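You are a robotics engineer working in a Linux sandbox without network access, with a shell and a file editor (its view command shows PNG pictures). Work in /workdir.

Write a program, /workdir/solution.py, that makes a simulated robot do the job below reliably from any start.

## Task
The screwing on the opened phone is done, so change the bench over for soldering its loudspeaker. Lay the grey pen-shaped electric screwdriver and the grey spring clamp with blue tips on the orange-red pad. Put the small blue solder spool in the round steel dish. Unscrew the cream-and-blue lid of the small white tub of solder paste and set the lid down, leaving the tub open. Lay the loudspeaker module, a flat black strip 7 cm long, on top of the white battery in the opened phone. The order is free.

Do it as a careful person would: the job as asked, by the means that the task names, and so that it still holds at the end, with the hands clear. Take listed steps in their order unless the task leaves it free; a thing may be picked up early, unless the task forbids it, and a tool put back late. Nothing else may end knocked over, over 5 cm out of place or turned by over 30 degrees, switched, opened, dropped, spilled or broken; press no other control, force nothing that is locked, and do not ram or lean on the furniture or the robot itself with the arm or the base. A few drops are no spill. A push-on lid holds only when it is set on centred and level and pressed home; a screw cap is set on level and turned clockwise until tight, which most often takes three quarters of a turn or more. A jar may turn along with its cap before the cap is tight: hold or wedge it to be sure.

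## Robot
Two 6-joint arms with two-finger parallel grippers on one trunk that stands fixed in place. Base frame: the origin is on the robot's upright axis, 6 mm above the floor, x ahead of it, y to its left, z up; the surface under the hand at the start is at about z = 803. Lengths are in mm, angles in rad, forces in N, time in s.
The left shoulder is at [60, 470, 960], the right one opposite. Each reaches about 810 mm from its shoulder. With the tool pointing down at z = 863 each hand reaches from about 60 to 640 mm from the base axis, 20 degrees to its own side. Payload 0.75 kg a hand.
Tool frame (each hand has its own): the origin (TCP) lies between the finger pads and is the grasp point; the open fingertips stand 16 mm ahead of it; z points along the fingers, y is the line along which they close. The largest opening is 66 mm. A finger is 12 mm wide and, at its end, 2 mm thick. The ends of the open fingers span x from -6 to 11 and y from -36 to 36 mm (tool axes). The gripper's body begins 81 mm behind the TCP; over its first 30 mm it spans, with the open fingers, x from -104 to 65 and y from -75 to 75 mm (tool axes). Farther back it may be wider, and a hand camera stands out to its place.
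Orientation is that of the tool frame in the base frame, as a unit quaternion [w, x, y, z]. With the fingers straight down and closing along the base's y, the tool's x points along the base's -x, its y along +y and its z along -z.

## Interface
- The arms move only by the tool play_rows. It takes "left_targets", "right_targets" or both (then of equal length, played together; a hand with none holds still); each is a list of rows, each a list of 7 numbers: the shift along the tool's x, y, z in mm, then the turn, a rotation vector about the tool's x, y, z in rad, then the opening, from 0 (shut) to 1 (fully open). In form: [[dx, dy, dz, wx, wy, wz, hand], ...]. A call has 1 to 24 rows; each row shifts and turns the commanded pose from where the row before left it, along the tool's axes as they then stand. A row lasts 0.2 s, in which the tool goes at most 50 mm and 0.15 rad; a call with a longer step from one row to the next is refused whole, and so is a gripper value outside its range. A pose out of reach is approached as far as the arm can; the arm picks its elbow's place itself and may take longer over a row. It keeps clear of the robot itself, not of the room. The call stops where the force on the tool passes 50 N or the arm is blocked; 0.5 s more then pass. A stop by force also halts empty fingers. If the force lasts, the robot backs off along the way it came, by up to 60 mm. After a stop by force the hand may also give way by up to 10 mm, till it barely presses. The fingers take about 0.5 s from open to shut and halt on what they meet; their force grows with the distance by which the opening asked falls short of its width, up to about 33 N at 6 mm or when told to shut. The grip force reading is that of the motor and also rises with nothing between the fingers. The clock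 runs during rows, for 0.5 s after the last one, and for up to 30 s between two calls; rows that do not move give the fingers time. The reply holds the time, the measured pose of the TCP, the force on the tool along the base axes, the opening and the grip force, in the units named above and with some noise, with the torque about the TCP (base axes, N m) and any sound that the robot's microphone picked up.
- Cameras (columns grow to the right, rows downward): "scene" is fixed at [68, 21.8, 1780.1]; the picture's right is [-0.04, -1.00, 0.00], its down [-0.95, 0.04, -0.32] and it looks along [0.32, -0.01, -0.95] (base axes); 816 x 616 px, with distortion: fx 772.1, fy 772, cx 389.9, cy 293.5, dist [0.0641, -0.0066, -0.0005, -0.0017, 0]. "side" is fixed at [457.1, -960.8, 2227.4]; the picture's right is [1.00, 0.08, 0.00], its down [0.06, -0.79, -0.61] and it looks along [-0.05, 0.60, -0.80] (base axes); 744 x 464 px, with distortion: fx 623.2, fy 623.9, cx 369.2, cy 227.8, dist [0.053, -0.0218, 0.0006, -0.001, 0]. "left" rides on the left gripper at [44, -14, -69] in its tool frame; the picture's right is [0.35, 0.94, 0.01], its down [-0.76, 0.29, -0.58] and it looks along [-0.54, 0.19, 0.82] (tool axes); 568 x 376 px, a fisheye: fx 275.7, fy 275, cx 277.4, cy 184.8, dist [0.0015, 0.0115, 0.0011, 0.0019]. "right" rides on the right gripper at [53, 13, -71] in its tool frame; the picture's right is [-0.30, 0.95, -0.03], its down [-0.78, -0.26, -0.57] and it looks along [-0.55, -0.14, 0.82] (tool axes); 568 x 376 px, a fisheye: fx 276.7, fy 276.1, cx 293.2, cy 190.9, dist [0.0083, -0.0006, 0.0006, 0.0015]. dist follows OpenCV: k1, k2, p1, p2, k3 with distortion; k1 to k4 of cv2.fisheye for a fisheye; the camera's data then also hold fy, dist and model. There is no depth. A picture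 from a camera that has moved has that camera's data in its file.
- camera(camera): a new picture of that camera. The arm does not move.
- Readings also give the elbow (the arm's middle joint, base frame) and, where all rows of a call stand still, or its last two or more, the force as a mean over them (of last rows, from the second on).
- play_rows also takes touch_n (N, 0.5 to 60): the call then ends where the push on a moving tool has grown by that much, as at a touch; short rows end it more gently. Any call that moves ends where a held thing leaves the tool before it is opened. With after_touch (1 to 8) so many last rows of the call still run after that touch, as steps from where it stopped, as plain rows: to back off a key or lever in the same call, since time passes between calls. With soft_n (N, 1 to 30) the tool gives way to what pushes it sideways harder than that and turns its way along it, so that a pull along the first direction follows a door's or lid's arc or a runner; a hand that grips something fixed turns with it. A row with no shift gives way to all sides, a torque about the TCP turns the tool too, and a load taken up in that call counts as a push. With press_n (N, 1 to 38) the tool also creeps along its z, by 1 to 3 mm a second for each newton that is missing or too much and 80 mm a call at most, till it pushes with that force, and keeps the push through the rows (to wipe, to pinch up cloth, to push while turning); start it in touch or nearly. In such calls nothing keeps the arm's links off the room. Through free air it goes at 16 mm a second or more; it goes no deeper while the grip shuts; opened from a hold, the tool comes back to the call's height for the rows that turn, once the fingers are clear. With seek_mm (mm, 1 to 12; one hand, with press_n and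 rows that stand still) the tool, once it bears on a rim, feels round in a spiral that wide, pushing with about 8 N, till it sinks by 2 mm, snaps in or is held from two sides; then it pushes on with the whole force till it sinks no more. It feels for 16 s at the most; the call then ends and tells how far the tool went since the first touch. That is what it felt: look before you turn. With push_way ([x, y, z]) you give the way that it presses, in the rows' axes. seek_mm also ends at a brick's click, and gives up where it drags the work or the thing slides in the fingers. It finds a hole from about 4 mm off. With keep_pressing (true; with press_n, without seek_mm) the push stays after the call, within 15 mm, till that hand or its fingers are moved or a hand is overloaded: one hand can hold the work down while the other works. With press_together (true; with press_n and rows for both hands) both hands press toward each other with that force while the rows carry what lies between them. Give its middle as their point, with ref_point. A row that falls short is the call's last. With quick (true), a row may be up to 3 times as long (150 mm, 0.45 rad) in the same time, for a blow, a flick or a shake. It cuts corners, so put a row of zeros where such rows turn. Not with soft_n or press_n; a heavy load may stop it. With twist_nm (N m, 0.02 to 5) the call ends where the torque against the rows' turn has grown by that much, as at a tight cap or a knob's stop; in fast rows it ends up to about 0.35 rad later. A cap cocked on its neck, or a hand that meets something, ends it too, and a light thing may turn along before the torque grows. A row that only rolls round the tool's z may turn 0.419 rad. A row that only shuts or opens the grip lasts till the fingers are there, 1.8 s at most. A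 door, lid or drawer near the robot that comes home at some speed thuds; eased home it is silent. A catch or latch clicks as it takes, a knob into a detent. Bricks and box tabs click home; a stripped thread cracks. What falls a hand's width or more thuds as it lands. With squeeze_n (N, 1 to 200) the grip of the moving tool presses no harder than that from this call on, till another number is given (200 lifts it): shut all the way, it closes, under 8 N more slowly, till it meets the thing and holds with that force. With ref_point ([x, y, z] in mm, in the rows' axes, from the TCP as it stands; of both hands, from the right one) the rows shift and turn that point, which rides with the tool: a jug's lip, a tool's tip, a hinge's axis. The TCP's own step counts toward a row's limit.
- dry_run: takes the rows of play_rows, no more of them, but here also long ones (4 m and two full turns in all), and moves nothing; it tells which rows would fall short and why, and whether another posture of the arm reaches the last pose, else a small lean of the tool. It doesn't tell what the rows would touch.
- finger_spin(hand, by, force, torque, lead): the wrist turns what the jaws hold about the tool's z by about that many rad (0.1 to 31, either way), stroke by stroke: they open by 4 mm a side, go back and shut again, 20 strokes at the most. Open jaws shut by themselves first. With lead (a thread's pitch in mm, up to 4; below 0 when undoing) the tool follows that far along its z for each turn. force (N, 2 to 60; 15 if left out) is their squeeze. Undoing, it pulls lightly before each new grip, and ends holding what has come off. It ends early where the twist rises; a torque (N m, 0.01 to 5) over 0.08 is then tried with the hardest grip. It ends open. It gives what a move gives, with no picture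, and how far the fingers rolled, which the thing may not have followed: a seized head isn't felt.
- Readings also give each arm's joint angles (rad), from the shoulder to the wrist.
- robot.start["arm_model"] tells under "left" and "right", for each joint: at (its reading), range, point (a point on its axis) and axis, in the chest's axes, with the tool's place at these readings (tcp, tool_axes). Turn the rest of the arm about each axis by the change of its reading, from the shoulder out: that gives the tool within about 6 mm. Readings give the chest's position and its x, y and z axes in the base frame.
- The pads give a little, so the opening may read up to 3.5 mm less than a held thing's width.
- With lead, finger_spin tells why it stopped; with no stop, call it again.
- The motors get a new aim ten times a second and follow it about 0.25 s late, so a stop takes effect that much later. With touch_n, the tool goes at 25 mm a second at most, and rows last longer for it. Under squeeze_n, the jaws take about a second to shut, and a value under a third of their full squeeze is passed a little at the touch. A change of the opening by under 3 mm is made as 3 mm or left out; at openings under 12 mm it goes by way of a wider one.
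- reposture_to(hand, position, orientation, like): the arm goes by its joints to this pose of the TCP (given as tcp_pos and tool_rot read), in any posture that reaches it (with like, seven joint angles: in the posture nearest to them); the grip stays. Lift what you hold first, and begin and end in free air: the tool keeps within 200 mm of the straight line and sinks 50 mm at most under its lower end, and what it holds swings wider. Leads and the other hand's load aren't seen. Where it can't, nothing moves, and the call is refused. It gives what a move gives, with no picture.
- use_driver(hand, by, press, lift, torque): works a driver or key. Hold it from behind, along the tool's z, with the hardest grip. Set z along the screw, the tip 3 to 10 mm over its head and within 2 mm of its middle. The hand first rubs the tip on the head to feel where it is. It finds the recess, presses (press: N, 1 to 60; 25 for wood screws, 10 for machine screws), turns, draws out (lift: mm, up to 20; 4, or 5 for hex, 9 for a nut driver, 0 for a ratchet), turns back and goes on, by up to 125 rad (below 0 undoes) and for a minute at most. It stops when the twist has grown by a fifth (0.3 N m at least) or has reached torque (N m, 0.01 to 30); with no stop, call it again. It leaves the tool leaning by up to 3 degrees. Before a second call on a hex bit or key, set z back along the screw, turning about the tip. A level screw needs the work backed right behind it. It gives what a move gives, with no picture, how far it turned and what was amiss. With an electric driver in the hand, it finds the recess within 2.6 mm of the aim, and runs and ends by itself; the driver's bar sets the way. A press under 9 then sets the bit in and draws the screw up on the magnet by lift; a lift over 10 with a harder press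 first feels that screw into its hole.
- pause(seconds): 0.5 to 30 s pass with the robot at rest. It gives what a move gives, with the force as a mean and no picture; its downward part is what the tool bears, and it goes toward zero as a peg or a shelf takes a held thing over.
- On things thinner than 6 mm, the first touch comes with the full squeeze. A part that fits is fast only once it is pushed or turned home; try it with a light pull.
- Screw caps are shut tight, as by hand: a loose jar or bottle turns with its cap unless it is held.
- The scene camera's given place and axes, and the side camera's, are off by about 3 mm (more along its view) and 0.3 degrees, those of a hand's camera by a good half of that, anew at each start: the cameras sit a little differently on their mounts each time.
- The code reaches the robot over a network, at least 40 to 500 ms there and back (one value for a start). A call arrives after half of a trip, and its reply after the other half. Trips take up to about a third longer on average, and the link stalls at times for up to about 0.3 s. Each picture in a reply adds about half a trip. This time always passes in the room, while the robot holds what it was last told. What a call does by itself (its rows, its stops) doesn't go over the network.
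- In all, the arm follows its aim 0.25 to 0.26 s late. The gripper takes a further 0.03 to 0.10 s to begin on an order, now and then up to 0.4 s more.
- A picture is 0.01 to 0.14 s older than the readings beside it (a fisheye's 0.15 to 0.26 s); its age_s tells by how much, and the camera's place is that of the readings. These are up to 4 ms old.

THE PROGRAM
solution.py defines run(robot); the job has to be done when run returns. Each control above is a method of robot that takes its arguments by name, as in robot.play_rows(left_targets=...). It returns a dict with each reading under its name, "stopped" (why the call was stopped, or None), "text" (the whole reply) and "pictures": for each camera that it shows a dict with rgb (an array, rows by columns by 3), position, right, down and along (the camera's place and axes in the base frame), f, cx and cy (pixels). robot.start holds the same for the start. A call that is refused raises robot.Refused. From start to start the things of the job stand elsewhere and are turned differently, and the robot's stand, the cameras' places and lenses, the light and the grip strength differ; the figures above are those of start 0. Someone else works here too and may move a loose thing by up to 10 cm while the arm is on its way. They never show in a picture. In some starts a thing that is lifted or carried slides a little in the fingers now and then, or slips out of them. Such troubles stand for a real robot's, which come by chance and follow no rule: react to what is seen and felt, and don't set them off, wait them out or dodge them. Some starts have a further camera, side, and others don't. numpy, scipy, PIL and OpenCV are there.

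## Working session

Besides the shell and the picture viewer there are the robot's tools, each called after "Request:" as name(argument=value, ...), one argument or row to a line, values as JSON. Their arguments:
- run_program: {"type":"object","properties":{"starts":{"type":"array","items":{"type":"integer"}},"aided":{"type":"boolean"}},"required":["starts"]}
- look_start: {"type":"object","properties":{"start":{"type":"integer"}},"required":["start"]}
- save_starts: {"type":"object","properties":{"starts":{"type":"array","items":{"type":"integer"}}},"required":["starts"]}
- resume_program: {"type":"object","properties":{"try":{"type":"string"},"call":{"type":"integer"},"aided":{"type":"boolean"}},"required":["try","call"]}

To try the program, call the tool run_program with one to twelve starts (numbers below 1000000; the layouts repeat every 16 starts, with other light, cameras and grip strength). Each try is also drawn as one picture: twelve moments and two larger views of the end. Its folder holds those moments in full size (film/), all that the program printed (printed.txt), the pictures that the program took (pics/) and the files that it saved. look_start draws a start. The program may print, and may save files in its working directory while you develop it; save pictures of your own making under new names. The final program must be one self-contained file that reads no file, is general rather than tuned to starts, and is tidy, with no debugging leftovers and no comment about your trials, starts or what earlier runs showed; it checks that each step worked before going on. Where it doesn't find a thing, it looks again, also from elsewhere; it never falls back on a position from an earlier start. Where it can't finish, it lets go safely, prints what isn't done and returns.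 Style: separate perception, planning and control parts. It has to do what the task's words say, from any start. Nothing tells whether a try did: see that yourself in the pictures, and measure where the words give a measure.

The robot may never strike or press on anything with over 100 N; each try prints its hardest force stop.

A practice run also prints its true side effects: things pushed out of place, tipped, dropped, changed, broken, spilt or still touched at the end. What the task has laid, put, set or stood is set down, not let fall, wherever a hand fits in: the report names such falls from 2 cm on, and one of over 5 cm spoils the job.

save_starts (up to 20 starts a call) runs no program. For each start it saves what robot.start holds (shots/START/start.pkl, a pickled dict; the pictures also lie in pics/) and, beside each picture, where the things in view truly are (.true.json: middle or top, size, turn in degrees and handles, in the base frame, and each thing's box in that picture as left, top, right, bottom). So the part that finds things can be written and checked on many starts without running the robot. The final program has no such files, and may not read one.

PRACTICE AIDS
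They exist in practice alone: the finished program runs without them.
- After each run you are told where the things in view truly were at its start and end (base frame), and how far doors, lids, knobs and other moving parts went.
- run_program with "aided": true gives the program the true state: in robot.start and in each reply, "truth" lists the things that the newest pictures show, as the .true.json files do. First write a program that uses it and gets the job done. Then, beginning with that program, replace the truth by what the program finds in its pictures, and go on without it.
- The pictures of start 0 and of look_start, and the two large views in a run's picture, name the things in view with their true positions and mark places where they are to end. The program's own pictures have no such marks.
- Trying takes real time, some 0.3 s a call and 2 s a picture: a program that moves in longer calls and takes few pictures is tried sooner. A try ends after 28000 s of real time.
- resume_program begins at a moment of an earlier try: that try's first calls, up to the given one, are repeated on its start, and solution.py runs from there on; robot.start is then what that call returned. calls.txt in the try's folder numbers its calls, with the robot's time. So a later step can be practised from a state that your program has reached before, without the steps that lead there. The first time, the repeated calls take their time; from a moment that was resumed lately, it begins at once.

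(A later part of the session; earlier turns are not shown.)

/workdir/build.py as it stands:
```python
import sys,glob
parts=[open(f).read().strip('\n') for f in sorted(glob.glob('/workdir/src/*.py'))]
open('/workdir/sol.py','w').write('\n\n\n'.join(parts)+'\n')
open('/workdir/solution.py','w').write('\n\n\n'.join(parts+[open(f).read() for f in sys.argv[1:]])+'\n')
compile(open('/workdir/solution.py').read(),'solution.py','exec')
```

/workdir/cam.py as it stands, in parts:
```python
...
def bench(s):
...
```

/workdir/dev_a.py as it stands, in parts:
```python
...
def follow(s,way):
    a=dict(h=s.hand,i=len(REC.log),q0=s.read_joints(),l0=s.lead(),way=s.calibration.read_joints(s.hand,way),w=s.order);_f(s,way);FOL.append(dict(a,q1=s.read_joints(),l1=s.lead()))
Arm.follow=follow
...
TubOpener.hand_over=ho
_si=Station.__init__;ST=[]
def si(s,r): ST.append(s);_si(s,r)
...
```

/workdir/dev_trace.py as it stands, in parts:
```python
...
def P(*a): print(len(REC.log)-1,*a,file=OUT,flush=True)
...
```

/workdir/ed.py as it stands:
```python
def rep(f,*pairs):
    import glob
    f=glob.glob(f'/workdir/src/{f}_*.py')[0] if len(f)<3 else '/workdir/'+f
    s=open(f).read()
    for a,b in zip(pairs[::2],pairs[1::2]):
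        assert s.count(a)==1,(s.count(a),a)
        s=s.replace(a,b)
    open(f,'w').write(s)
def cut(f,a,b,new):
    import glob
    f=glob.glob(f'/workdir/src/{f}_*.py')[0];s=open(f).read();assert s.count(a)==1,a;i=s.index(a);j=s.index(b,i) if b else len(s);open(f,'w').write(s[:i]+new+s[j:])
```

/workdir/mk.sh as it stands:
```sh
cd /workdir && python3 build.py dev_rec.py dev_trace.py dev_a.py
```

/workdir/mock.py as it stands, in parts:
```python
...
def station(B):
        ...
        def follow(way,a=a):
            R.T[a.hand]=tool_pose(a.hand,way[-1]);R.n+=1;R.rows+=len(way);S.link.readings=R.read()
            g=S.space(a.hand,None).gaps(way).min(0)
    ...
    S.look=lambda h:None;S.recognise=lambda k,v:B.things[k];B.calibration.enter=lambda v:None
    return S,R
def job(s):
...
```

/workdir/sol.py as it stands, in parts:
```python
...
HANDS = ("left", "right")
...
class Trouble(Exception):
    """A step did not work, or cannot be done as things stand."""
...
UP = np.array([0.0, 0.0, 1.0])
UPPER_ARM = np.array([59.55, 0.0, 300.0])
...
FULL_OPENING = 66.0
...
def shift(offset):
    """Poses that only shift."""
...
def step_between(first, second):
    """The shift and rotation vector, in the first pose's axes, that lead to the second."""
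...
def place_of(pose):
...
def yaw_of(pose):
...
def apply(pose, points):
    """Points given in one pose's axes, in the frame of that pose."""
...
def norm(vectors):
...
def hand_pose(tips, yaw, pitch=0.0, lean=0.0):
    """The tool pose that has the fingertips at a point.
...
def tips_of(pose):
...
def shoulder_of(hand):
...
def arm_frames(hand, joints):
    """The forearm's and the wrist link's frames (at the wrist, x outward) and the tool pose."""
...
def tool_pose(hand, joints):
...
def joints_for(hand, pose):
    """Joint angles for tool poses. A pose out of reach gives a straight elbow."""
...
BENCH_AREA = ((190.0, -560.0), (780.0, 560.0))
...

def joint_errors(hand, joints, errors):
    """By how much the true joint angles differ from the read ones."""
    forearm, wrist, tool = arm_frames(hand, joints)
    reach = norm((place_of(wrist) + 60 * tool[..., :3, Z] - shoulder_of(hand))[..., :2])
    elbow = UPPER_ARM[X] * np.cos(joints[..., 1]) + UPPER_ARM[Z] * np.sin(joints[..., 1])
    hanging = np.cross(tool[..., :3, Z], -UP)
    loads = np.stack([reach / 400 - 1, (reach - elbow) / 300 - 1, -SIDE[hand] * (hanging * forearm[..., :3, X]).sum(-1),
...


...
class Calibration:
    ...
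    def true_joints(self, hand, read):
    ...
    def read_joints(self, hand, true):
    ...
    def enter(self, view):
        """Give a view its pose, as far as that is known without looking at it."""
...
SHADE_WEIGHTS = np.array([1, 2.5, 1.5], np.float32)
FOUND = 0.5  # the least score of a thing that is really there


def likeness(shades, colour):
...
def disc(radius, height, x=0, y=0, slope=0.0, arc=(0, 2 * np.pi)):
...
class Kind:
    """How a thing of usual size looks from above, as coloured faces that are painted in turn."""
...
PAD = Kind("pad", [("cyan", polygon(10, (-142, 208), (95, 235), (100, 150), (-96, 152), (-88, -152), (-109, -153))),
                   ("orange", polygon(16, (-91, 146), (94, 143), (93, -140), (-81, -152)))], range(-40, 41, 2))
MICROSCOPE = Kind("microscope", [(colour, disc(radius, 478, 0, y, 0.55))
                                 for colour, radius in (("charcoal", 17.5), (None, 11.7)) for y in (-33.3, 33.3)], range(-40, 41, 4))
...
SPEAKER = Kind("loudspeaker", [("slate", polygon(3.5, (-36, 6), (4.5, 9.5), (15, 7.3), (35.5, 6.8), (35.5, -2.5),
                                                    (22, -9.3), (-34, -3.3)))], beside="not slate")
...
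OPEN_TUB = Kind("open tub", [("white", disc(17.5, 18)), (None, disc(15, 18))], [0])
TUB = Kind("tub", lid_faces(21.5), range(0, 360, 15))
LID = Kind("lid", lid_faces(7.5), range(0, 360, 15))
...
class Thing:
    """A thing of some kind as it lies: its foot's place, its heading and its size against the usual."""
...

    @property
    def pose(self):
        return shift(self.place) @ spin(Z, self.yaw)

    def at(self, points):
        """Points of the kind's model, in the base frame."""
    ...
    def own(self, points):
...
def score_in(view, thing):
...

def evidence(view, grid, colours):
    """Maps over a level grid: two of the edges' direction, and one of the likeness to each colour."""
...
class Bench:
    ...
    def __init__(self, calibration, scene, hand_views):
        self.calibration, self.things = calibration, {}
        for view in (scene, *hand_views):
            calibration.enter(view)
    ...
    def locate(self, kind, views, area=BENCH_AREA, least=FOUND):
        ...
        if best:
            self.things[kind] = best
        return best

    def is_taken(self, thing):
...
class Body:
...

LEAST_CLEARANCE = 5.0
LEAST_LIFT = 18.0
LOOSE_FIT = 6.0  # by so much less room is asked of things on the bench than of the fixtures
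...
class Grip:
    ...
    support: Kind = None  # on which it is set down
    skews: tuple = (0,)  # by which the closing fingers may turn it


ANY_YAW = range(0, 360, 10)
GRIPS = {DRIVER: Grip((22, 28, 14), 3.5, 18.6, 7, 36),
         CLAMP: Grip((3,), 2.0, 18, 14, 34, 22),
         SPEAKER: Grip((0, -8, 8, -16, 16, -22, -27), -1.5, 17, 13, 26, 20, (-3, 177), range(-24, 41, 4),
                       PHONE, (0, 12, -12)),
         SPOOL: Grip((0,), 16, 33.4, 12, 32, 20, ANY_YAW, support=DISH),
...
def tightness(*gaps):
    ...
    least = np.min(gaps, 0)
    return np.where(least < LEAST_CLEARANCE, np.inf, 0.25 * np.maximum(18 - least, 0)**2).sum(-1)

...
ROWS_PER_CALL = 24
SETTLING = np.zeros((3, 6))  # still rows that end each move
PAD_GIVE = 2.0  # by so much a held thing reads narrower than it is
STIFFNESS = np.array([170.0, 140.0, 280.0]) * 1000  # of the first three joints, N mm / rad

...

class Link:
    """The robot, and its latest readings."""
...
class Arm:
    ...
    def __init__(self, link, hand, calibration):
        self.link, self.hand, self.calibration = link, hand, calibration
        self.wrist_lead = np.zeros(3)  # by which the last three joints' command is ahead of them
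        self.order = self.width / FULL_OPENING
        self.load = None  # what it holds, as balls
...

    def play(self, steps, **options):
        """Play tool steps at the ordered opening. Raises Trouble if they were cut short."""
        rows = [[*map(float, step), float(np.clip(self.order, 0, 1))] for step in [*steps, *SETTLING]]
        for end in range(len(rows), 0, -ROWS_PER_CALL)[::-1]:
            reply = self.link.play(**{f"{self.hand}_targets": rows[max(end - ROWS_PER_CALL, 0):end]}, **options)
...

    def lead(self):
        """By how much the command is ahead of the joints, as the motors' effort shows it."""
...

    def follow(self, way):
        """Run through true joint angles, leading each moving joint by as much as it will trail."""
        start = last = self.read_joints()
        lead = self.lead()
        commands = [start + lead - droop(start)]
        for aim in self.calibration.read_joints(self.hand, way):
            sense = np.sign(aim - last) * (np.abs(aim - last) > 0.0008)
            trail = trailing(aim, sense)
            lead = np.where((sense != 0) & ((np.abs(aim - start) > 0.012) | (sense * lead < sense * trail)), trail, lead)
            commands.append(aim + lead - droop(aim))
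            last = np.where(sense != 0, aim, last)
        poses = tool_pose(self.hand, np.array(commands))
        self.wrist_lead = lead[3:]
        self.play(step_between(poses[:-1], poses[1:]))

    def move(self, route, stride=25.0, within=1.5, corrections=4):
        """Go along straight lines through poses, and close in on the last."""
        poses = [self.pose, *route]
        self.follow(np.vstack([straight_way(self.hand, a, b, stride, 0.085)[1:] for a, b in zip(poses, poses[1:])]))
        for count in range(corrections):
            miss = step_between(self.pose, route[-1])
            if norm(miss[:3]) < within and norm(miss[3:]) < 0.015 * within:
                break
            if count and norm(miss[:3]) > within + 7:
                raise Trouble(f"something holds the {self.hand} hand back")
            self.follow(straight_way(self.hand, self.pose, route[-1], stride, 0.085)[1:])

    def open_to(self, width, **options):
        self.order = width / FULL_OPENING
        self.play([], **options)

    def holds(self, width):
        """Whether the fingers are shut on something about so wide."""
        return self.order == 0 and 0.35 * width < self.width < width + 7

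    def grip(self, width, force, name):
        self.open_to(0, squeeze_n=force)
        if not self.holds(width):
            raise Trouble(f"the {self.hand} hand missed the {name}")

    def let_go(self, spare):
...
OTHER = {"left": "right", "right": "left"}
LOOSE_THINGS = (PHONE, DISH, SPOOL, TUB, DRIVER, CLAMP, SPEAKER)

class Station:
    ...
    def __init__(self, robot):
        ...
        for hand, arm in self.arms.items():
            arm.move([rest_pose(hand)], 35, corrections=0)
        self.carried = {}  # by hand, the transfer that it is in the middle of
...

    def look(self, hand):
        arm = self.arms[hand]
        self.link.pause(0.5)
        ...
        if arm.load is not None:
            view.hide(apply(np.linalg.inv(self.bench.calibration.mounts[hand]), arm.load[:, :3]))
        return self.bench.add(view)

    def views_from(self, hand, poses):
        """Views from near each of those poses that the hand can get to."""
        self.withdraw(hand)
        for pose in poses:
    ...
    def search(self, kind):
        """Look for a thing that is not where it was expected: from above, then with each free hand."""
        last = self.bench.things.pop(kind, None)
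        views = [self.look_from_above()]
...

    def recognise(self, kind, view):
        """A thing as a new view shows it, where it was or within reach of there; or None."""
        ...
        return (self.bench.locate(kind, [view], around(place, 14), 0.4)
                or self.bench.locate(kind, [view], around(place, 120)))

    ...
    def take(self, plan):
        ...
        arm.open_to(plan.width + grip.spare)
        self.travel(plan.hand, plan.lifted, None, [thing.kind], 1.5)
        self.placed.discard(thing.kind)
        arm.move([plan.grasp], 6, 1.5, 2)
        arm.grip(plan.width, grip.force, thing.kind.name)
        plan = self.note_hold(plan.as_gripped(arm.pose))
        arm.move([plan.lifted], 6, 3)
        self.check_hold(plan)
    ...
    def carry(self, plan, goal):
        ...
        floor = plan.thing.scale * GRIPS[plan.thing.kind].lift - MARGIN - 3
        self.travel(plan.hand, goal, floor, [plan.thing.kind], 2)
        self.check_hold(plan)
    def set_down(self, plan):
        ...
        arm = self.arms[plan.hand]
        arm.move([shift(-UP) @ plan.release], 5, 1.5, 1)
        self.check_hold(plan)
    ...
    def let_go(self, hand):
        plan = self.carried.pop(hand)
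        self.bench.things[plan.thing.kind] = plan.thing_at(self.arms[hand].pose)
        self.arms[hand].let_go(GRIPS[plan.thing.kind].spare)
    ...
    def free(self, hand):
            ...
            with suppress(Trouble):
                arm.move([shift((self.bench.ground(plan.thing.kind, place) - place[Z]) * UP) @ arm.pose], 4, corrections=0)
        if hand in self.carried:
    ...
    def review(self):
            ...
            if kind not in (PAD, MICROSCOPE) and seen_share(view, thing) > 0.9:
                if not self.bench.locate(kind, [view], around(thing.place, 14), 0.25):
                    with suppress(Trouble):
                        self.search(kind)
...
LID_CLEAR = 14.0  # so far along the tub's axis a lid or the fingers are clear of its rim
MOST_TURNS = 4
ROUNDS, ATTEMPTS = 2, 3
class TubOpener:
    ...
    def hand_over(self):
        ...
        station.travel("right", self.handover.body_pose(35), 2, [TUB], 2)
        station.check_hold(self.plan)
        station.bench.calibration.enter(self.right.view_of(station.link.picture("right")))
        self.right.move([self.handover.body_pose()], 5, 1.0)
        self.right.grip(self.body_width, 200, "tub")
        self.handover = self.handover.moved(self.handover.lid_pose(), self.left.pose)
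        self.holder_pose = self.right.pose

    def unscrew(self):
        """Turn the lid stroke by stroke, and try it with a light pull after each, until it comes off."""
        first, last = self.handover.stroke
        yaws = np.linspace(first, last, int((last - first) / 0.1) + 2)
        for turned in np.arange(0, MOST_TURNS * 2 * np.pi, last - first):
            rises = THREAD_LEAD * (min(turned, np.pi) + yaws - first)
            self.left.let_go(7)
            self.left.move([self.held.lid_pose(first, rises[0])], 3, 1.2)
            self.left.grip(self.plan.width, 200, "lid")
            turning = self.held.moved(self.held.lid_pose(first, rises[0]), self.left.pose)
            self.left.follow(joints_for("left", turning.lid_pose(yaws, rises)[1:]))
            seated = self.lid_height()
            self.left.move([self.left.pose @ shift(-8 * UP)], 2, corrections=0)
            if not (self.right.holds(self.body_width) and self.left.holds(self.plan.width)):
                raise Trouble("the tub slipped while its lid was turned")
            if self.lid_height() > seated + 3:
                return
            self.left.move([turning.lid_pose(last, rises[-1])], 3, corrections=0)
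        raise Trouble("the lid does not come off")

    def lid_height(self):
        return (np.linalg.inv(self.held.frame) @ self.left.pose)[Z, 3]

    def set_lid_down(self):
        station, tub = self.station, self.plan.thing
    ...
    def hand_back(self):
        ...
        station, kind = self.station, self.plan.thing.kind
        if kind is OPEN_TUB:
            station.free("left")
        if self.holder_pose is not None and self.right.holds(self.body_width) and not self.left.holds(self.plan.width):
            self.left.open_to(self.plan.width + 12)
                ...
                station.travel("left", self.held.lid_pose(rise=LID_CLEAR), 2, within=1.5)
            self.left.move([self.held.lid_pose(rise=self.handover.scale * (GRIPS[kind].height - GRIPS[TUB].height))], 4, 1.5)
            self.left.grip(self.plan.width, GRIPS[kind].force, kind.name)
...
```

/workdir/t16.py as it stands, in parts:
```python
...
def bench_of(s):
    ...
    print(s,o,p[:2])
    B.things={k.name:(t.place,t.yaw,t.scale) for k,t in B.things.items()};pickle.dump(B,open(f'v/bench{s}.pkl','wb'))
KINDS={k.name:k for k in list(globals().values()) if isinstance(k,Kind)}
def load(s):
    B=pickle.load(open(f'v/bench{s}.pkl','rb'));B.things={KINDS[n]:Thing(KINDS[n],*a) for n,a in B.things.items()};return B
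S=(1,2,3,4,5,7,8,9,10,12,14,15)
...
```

View /workdir/v/p.jpg

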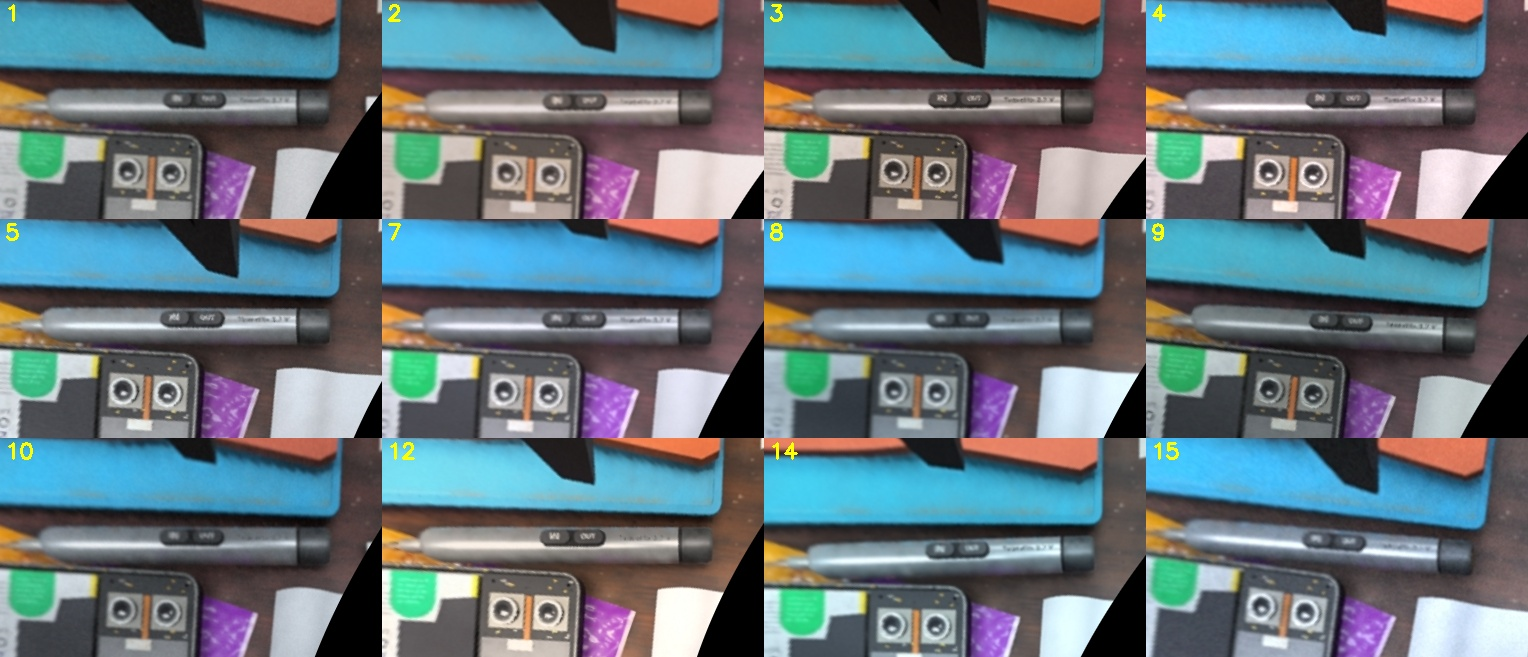

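```bash
cd /workdir
python3 - <<'E'
from ed import *
cut('g','STIFFNESS =','class Link','''CLOSING_STEP = 3.2  # for each row, as the fingers near a thing
FIRST_LEAD = np.array([0, -14, -4, 0, 4, 0]) / 1000  # of the command over the joints, before an arm has moved


def lead_for(hand, joints, sense):
    """By how much the command has to be ahead of joints that move in a sense, for the arm's weight and friction."""
    reach, elbow = overhangs(hand, joints)
    upper, fore = (reach + 0.4 * elbow) / 500, (reach - elbow) / 300
    weight = [0, 6.8 - 22.2 * upper, 0.5 - 2.2 * fore, 0, -1.4, 0]
    return (weight + sense * [1.6, 11 + 8.8 * upper, 3.1 + 4.6 * fore, 0, 3.3, 1.9]) / 1000


''')
rep('c','''def joint_errors(hand, joints, errors):
    """By how much the true joint angles differ from the read ones."""
    forearm, wrist, tool = arm_frames(hand, joints)
    reach = norm((place_of(wrist) + 60 * tool[..., :3, Z] - shoulder_of(hand))[..., :2])
    elbow = UPPER_ARM[X] * np.cos(joints[..., 1]) + UPPER_ARM[Z] * np.sin(joints[..., 1])
''','''def overhangs(hand, joints):
    """How far out from the shoulder the hand's weight and the elbow are."""
    weight = place_of(tool_pose(hand, joints) @ shift(-140 * UP)) - shoulder_of(hand)
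    return norm(weight[..., :2]), UPPER_ARM[X] * np.cos(joints[..., 1]) + UPPER_ARM[Z] * np.sin(joints[..., 1])


def joint_errors(hand, joints, errors):
    """By how much the true joint angles differ from the read ones."""
    forearm, wrist, tool = arm_frames(hand, joints)
    reach, elbow = overhangs(hand, joints)
''')
rep('g','''        self.wrist_lead = np.zeros(3)  # by which the last three joints' command is ahead of them
''','''        self.aim = self.read_joints()  # where the command should have brought the joints
        self.command = tool_pose(hand, self.aim + FIRST_LEAD)
        self.sense = np.zeros(6)  # in which each joint last moved
        self.trim = np.zeros(3)  # a shift of the aim that makes up for the latest misses
''','''                self.wrist_lead = np.zeros(3)
''','''                self.aim, self.sense = self.read_joints(), np.zeros(6)
                self.command = tool_pose(self.hand, self.aim)
''','''    def play(self, steps, **options):
        """Play tool steps at the ordered opening. Raises Trouble if they were cut short."""
        rows = [[*map(float, step), float(np.clip(self.order, 0, 1))] for step in [*steps, *SETTLING]]
''','''    def play(self, rows, **options):
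        """Play rows and let the arm settle. Raises Trouble if they were cut short."""
        rows = [[*map(float, row)] for row in [*rows, *[[0] * 6 + [self.order]] * SETTLING_ROWS]]
''','''SETTLING = np.zeros((3, 6))  # still rows that end each move''','SETTLING_ROWS = 3','''    @property
    def force(self):
        return self.read("mean force" if f"{self.hand}_mean force" in self.link.readings else "force")

''','','self.order = self.width / FULL_OPENING','self.order = min(self.width / FULL_OPENING, 1)')
cut('g','    def lead(self)',None,'''    def follow(self, way):
        """Run through true joint angles, leading each joint by as much as it will trail."""
        poses = [self.command]
        for aim in self.calibration.read_joints(self.hand, way):
            moving = np.abs(aim - self.aim) > 0.0015
            self.sense = np.where(moving, np.sign(aim - self.aim), self.sense)
            self.aim = np.where(moving, aim, self.aim)
            poses.append(tool_pose(self.hand, self.aim + lead_for(self.hand, self.aim, self.sense)))
        self.command = poses[-1]
        self.play([[*step, self.order] for step in step_between(np.array(poses[:-1]), np.array(poses[1:]))])

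    def go(self, route, stride):
        """Go along straight lines through poses, pressing softly on what is in the way."""
        poses = [tool_pose(self.hand, self.calibration.true_joints(self.hand, self.aim)), *shift(self.trim) @ route]
        self.follow(np.vstack([straight_way(self.hand, a, b, stride, 0.085)[1:] for a, b in zip(poses, poses[1:])]))

    def move(self, route, stride, within):
        """Go through poses in free air, and close in on the last."""
        self.trim *= 0.6
        for count in range(5):
            self.go(route[-1:] if count else route, stride)
            miss = tips_of(route[-1]) - tips_of(self.pose)
            if count and norm(miss) > within + 7:
                self.trim = np.zeros(3)
                self.go([self.pose], stride)
                raise Trouble(f"something holds the {self.hand} hand back")
            self.trim = np.clip(self.trim + 0.8 * miss, -5, 5)
            if norm(miss) < within:
                break

    def open_to(self, width, **options):
        self.order = min(width / FULL_OPENING, 1)
        self.play([], **options)

    def holds(self, width):
        """Whether the fingers are shut on something about so wide."""
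        return self.order == 0 and 0.35 * width < self.width < width + 7

    def grip(self, width, force, name):
        """Shut on a thing, slowly at first, so that a finger that rests on something beside it can slide down."""
        orders = np.arange(width, self.width, CLOSING_STEP)[::-1] / FULL_OPENING
        self.order = width / FULL_OPENING
        self.play([[0] * 6 + [order] for order in orders])
        self.open_to(0, squeeze_n=force)
        if not self.holds(width):
            raise Trouble(f"the {self.hand} hand missed the {name}")

    def let_go(self, spare):
        self.load = None
        self.open_to(self.width + PAD_GIVE + spare)
''')
rep('h','arm.move([rest_pose(hand)], 35, corrections=0)','arm.go([rest_pose(hand)], 35)',
'None, [thing.kind], 1.5)','None, [thing.kind], 2)','arm.move([plan.grasp], 6, 1.5, 2)','arm.move([plan.grasp], 6, grip.within)',
'arm.move([plan.lifted], 6, 3)','arm.move([plan.lifted], 6, 4)','arm.move([shift(-UP) @ plan.release], 5, 1.5, 1)','arm.go([shift(-2 * UP) @ plan.release], 5)',
'arm.move([shift((self.bench.ground(plan.thing.kind, place) - place[Z]) * UP) @ arm.pose], 4, corrections=0)','arm.go([shift((self.bench.ground(plan.thing.kind, place) - place[Z]) * UP) @ arm.pose], 4)',
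'[plan.thing.kind], 2)','[plan.thing.kind], 2.5)')
rep('f',"    skews: tuple = (0,)  # by which the closing fingers may turn it\n","    skews: tuple = (0,)  # by which the closing fingers may turn it\n    within: float = 2.5  # the fingertips come so near to their aim, unless they stand on something\n",
'Grip((22, 28, 14), 3.5, 18.6, 7, 36)','Grip((28, 22, 34), 3.5, 18.6, 7, 36, within=7)',
'-1.5, 17, 13, 26, 20, (-3, 177)','-3, 17, 13, 26, 12, (-3, 177)','PHONE, (0, 12, -12))','PHONE, (0, 12, -12), 6)')
E
grep -n "corrections\|\.force\|follow" src/*.py
```

```text
src/g_control.py:96:    def follow(self, way):
src/g_control.py:110:        self.follow(np.vstack([straight_way(self.hand, a, b, stride, 0.085)[1:] for a, b in zip(poses, poses[1:])]))
src/h_station.py:136:        arm.grip(plan.width, grip.force, thing.kind.name)
src/i_job.py:70:            self.left.follow(joints_for("left", turning.lid_pose(yaws, rises)[1:]))
src/i_job.py:72:            self.left.move([self.left.pose @ shift(-8 * UP)], 2, corrections=0)
src/i_job.py:77:            self.left.move([turning.lid_pose(last, rises[-1])], 3, corrections=0)
src/i_job.py:104:            self.left.grip(self.plan.width, GRIPS[kind].force, kind.name)
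```

```bash
cd /workdir && python3 - <<'E'
from ed import *
rep('d','TUB = Kind("tub"','TUB_FOOT = Kind("underside of the tub", [("not white", disc(16.7, 0))])\nTUB = Kind("tub"')
rep('d','def evidence(view','''def tub_offset(view, frame, scale):
    """How far a held tub is from a frame at its foot, across the line of sight of a view from below."""
    view = replace(view, pose=np.linalg.inv(frame) @ view.pose)
    offsets = np.array([(0, y, z) for y, z in itertools.product(np.arange(-8, 8.1, 0.5), repeat=2)])
    scores = np.array([score_in(view, Thing(TUB_FOOT, offset, 0, scale)) for offset in offsets])
    return frame[:3, :3] @ offsets[scores.argmax()] * (scores.max() > 0.4)


def evidence(view''')
cut('i','        station.check_hold(self.plan)\n        station.bench','    def lid_height','''        station.check_hold(self.plan)
        self.handover = self.handover.moved(self.handover.lid_pose(), self.left.pose)
        view = station.view_from("right")
        station.bench.calibration.enter(view)
        seen = shift(tub_offset(view, self.handover.frame, self.handover.scale))
        self.right.move([seen @ self.handover.body_pose(back) for back in (22, 0)], 5, 1.5)
        self.right.grip(self.body_width, 200, "tub")
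        self.handover = self.handover.moved(self.handover.lid_pose(), self.left.pose)
        self.holder_pose = self.right.pose

    def unscrew(self):
        """Turn the lid stroke by stroke, and try it with a light pull after each, until it comes off."""
        first, last = self.handover.stroke
        yaws, yaw = np.linspace(first, last, int((last - first) / 0.1) + 2), HOLDING_YAW
        for turned in np.arange(0, MOST_TURNS * 2 * np.pi, last - first):
            rises = THREAD_LEAD * (min(turned, np.pi) + yaws - first)
            self.left.let_go(8)
            self.left.move([self.held.lid_pose(each, rises[0] + PULL) for each in (yaw, first)], 3, 2)
            self.left.move([self.held.lid_pose(first, rises[0])], 3, 2)
            self.left.grip(self.plan.width, 200, "lid")
            turning = self.held.moved(self.held.lid_pose(first, rises[0]), shift(self.left.trim) @ self.left.pose)
            self.left.follow(joints_for("left", turning.lid_pose(yaws, rises)[1:]))
            seated, yaw = self.lid_height(), last
            self.left.go([turning.lid_pose(last, rises[-1] + PULL)], 2)
            if not (self.right.holds(self.body_width) and self.left.holds(self.plan.width)):
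                raise Trouble("the tub slipped while its lid was turned")
            if self.lid_height() > seated + 0.4 * PULL:
                return
        raise Trouble("the lid does not come off")

''')
rep('i','MOST_TURNS = 4','PULL = 8.0  # so far the hand tries to lift the lid after a stroke\nMOST_TURNS = 4',
'''            if kind is OPEN_TUB:
                station.travel("left", self.held.lid_pose(rise=LID_CLEAR), 2, within=1.5)
''','''            if kind is TUB:
                self.left.go([self.left.pose @ shift(-PULL * UP)], 3)
            station.travel("left", self.held.lid_pose(rise=LID_CLEAR), 2, [TUB], 2)
''','- GRIPS[TUB].height))], 4, 1.5)','- GRIPS[TUB].height))], 4, 2)')
rep('h','''    def look(self, hand):
        arm = self.arms[hand]''','''    def view_from(self, hand):
        arm = self.arms[hand]''','''arm.load[:, :3]))
        return self.bench.add(view)
''','''arm.load[:, :3]))
        return view

    def look(self, hand):
        return self.bench.add(self.view_from(hand))
''')
cut('h','        last = self.bench.things.pop(kind, None)','    def recognise','''        bench, last = self.bench, self.bench.last_places.get(kind)
        area = BENCH_AREA if last is None else around(last, FARTHEST_STRAY)
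        bench.things.pop(kind, None)
        views = [self.look_from_above()]
        guess = bench.locate(kind, views, area, 0.35)
        if guess and guess.score > SURE:
            return guess
        places = [place for place in (last, guess and guess.place) if place is not None]
        for hand in sorted(HANDS, key=lambda each: sum(norm(shoulder_of(each) - place) for place in places)):
            if self.arms[hand].load is None:
                poses = [pose for group in zip(*(viewing_poses(bench, place) for place in places)) for pose in group]
                for view in self.views_from(hand, poses + survey_poses(bench, hand)):
                    views.append(view)
                    if bench.locate(kind, [view], area, SURE):
                        return bench.things[kind]
                self.rest(hand)
        bench.things.pop(kind, None)
        if not bench.locate(kind, views, least=0.4):
            raise Trouble(f"the {kind.name} was not found")
        return bench.things[kind]

''')
rep('h','LOOSE_THINGS =','FARTHEST_STRAY = 130.0  # of a thing that has slipped or been moved\nLOOSE_THINGS =','around(place, 120)','around(place, FARTHEST_STRAY)',
'self.bench.things[plan.thing.kind] = plan.thing_at(self.arms[hand].pose)','self.bench.note(plan.thing_at(self.arms[hand].pose))',
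'''                if not self.bench.locate(kind, [view], around(thing.place, 14), 0.25):
''','''                if self.bench.locate(kind, [view], around(thing.place, 14), 0.25):
                    self.bench.note(thing)
                else:
''')
rep('dd','''        self.calibration, self.things = calibration, {}
''','''        self.calibration, self.things, self.last_places = calibration, {}, {}
''','''            self.things[kind] = best
        return best
''','''            self.note(best)
        return best

    def note(self, thing):
        self.things[thing.kind], self.last_places[thing.kind] = thing, thing.place
''')
rep('d','FOUND = 0.5  # the least score of a thing that is really there\n','FOUND = 0.5  # the least score of a thing that is really there\nSURE = 0.56  # a score that needs no second look\n')
rep('dev_a.py','l0=s.lead(),','',',l1=s.lead()','')
rep('dev_a.py','_si=Station','''_to=tub_offset
def tub_offset(v,F,s): o=_to(v,F,s);P('offset',o@F[:3,:3]);return o
_go=Arm.go
def go(s,route,stride):
    _go(s,route,stride);P('  go',s.hand[0],tips_of(s.pose)-tips_of(route[-1]))
Arm.go=go
_si=Station''')
rep('t16.py',"for n,a in B.things.items()};return B","for n,a in B.things.items()};B.last_places={k:t.place for k,t in B.things.items()};return B","    B.things={k.name","    B.last_places={};B.things={k.name")
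rep('mock.py','R.T[a.hand]=tool_pose(a.hand,way[-1]);','a.aim=way[-1];R.T[a.hand]=tool_pose(a.hand,way[-1]);','    return S,R','    sol.tub_offset=lambda *a:np.zeros(3);S.view_from=lambda h:None\n    return S,R')
E
export OMP_NUM_THREADS=1 OPENBLAS_NUM_THREADS=1; python3 build.py; sed -i 's/^    for d in (\[0,0,0\].*/    print(tub_offset(v,F,s)@F[:3,:3])\n    for d in ():/' t29.py; time python3 t29.py; python3 mock.py 1 7; sh mk.sh
```

```text
[('solder paste tub', [34.0, 34.0, 17.0])] 33.52981770833333
[ 0.  -0.5  0.5]
[('solder paste tub', [31.0, 31.0, 16.0])] 30.956770833333334
[-0.  3. -2.]
7: True 1s True 4s True 3s True 3s [no hand has room to move the loudspeaker transfer:1772 approach:1704 plan_transfer:1271] 48 568 {'trunk': 29, 'scope': 13}
1: True 0s True 1s True 2s True 1s True 4s 55 626 {'trunk': 29, 'scope': 13}
real	0m1.224s
user	0m1.012s
sys	0m0.188s
```

```bash
cd /workdir && cat > t31.py <<'E'
from t16 import *
for s in map(int,sys.argv[1:]):
    B=load(s);t=B.things[SPEAKER];g=GRIPS[SPEAKER];B.things[TUB].place+=[0,16,0]
    body=Body('left',apply(B.calibration.mounts['left'],[0,0,0])-9*UP,t.scale*17+13);sp=Space(body,obstacles(B,[SPEAKER]))
    names='T'+'blnhHxxxx'+''.join(k.name[0].upper() if k is not TUB else 'U' for k in B.things if k not in(PAD,MICROSCOPE,SPEAKER))
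    print(s,round(t.scale,2),B.things[MICROSCOPE].own(t.place),'pitches',list(range(-24,41,8)))
    for yaw in (-3,9,-15,177,189,165):
      o=f'{yaw:4}'
      for spot in (0,-14,-27):
        for p in np.radians(range(-24,41,8)):
            G=t.pose@hand_pose([t.scale*spot,0,t.scale*g.height+4.8*abs(np.sin(p))],np.radians(yaw),p);c=np.minimum(sp.gaps_at(G),sp.gaps_at(backed_off(G,t.scale*18)));o+=f'{max(c.min(),-9):3.0f}{names[c.argmin()] if c.min()>-999 else "J"}'
        o+=' |'
      print(o)
E
python3 t31.py 7 2 15
```

```text
7 0.89 [-11.2  -2.6  -0. ] pitches [-24, -16, -8, 0, 8, 16, 24, 32, 40]
  -3 -9b -9b -9b -9n -9h -9h -9h -9h  3P | -9b -9b -9h -9h -9h -9h -9h  0h -4T | -9b -9b -9h -9h -9h -9h -8h  5P -9T |
   9 -9b -9b -9b -9n -8b -9h -9h -9h  0P | -9b -9b -9h -6n -7h -9n -9n -2h  1P | -9b -9b -9h -3h -9h -9h -9h  2P -7T |
 -15 -9b -9b -9b -9n -9h -9h -9h -9h  0S | -9b -9b -9h -9h -9h -9h -9h -0h -6T | -9b -9b -9h -7h -9h -9h -9h  8P -9T |
 177 -9T  2n -1n -9h -9h -9b -9b -9b -9b | -9T -9T -0n  2h -9h -9b -9b -9b -9b | -9T -9T -4T  2n -9h -9b -9b -9b -9b |
 189 -9T  3P  4P -9h -9h -9b -9b -9b -9b | -9T -8T  4P  1h -9h -9b -9b -9b -9b | -9T -9T -3T  5P -9h -9b -9b -9b -9b |
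 165 -9T -2n -5n -9h -9h -9b -9b -9b -9J | -9T -9T -6n -1n -9h -9b -9b -9b -9J | -9T -9T -4T -5n -9h -9b -9b -9b -9J |
2 0.95 [-8.1 -4.  -0.9] pitches [-24, -16, -8, 0, 8, 16, 24, 32, 40]
  -3 -9b -9b -9b -9n -9n -9h -9h -9n  2P | -9b -9b -9h -9n -9h -9h -9h  2h  2T | -9b -9b -9h -9n -9h -9h -5n  0T -9T |
   9 -9b -9b -9b -9n -7h -9h -9h -9n -1P | -9b -9b -9h -7n -6h -9n -9n -1h -0P | -9b -9b -9h -1n -9n -9h -9n  1P -7T |
 -15 -9b -9b -9b -9n -9n -9h -9h -8n  5P | -9b -9b -9h -8n -9h -9h -9n  0h  3T | -9b -9b -9h -4n -9n -9h -9n  1T -9T |
 177 -9T -4T  2n -9h -9h -9b -9b -9J -9J | -9T -9T  3P  1h -9h -9b -9b -9b -9J | -9T -9T  1T  3P -9h -9b -9b -9b -9J |
 189 -9T -3T  3P -9h -9h -9b -9b -9b -9J | -9T -9T  3P  1h -9h -9b -9b -9b -9b | -9T -9T  1T  3P -9h -9b -9b -9b -9l |
 165 -9T -2T -0n -9h -9b -9b -9b -9J -9J | -9T -9T  1n  2h -9h -9b -9b -9J -9J | -9T -9T  1T  3P -9h -9b -9b -9J -9J |
15 0.94 [-11.3  -2.8  -0.1] pitches [-24, -16, -8, 0, 8, 16, 24, 32, 40]
  -3 -9b -9b -9b -9n -9h -9h -9h -9T -9T | -9b -9b -9h -9n -9h -9n -9T -9T -9T | -9b -9b -9h -9n -9n -9h -9T -9T -9T |
   9 -9b -9b -9b -9n -4h -9h -9h -9T -9T | -9b -9b -9h -4n -6h -9n -9n -9T -9T | -9b -9b -9h  0n -9n -9n -9T -9T -9T |
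 -15 -9b -9b -9b -9n -9n -9h -9h -9T -9T | -9b -9b -9h -9n -9h -9n -9n -9T -9T | -9b -9b -9h -6n -9n -9n -9T -9T -9T |
 177 -9T -6T  4P -8h -9h -9b -9b -9b -9b | -9T -6T  5P  3h -9h -9b -9b -9b -9b | -9T -6T  5P  5P -9h -9b -9b -9b -9b |
 189 -9T -6T  4P -8h -9h -9b -9b -9b -9b | -9T -6T  4P  3h -9h -9b -9b -9b -9b | -9T -6T  4P  5P -9h -9b -9b -9b -9l |
 165 -9T -6T  1n -8h -9h -9b -9b -9b -9b | -9T -6T  1n  3h -9h -9b -9b -9b -9b | -9T -6T  6P  5P -9h -9b -9b -9b -9b |
```

```bash
cd /workdir && python3 - <<'E'
from ed import *
rep('f','LEAST_CLEARANCE = 5.0\n','','''np.where(least < LEAST_CLEARANCE, np.inf, 0.25 * np.maximum(18 - least, 0)**2).sum(-1)''','''np.where(least < 0, np.inf, 0.25 * np.maximum(18 - least, 0)**2 + 3 * np.maximum(7 - least, 0)**2).sum(-1)''','-3, 17, 13, 26','-3, 17, 9, 26')
E
export OMP_NUM_THREADS=1 OPENBLAS_NUM_THREADS=1; python3 build.py; python3 - <<'E'
from ed import *
rep('mock.py',"    return S,R","""    tk=S.take
    def take(p):
        L=np.linalg.inv(p.thing.pose)@p.grasp;S.worst['last']=(p.hand,round(tips_of(L)[0]),round(np.degrees(yaw_of(L))),round(np.degrees(np.arcsin(L[0,2]))),round(p.cost));return tk(p)
    S.take=take
    return S,R""")
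E
python3 mock.py; sh mk.sh
```

```text
1: True 0s True 2s True 2s True 2s True 4s 55 626 {'trunk': 29, 'scope': 13, 'last': ('left', -22, -3, 12, 54)}
3: True 0s True 3s True 3s True 4s True 13s 55 674 {'trunk': 32, 'scope': 11, 'last': ('left', -8, -3, 20, 54)}
4: True 0s True 1s True 2s True 1s True 1s 56 632 {'trunk': 47, 'scope': 14, 'last': ('right', -8, -3, 16, 44)}
2: True 0s True 3s True 2s True 2s True 11s 56 692 {'trunk': 15, 'scope': 11, 'last': ('right', -8, 165, 38, 105)}
8: True 1s True 2s True 2s True 1s True 2s 55 635 {'trunk': 19, 'scope': 12, 'last': ('left', 0, -15, 23, 64)}
5: True 1s True 3s True 2s True 1s True 8s 55 629 {'trunk': 73, 'scope': 12, 'last': ('left', -8, -3, 16, 58)}
7: True 1s True 4s True 3s True 3s True 1s 55 660 {'trunk': 11, 'scope': 7, 'last': ('left', -20, 9, 4, 126)}
9: True 1s True 3s True 2s True 2s True 12s 56 679 {'trunk': 12, 'scope': 15, 'last': ('right', -7, -3, 24, 85)}
14: True 0s True 1s True 2s True 1s True 2s 55 628 {'trunk': 16, 'scope': 10, 'last': ('left', -21, -3, 4, 86)}
10: True 0s True 1s True 2s True 2s True 7s 55 687 {'trunk': 45, 'scope': 12, 'last': ('left', 0, -3, 20, 51)}
12: True 1s True 1s True 2s True 1s True 1s 56 608 {'trunk': 65, 'scope': 13, 'last': ('right', -8, -3, 16, 55)}
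15: True 0s True 1s True 2s True 10s True 1s 55 678 {'trunk': 17, 'scope': 6, 'last': ('left', -15, -3, 4, 101)}
```

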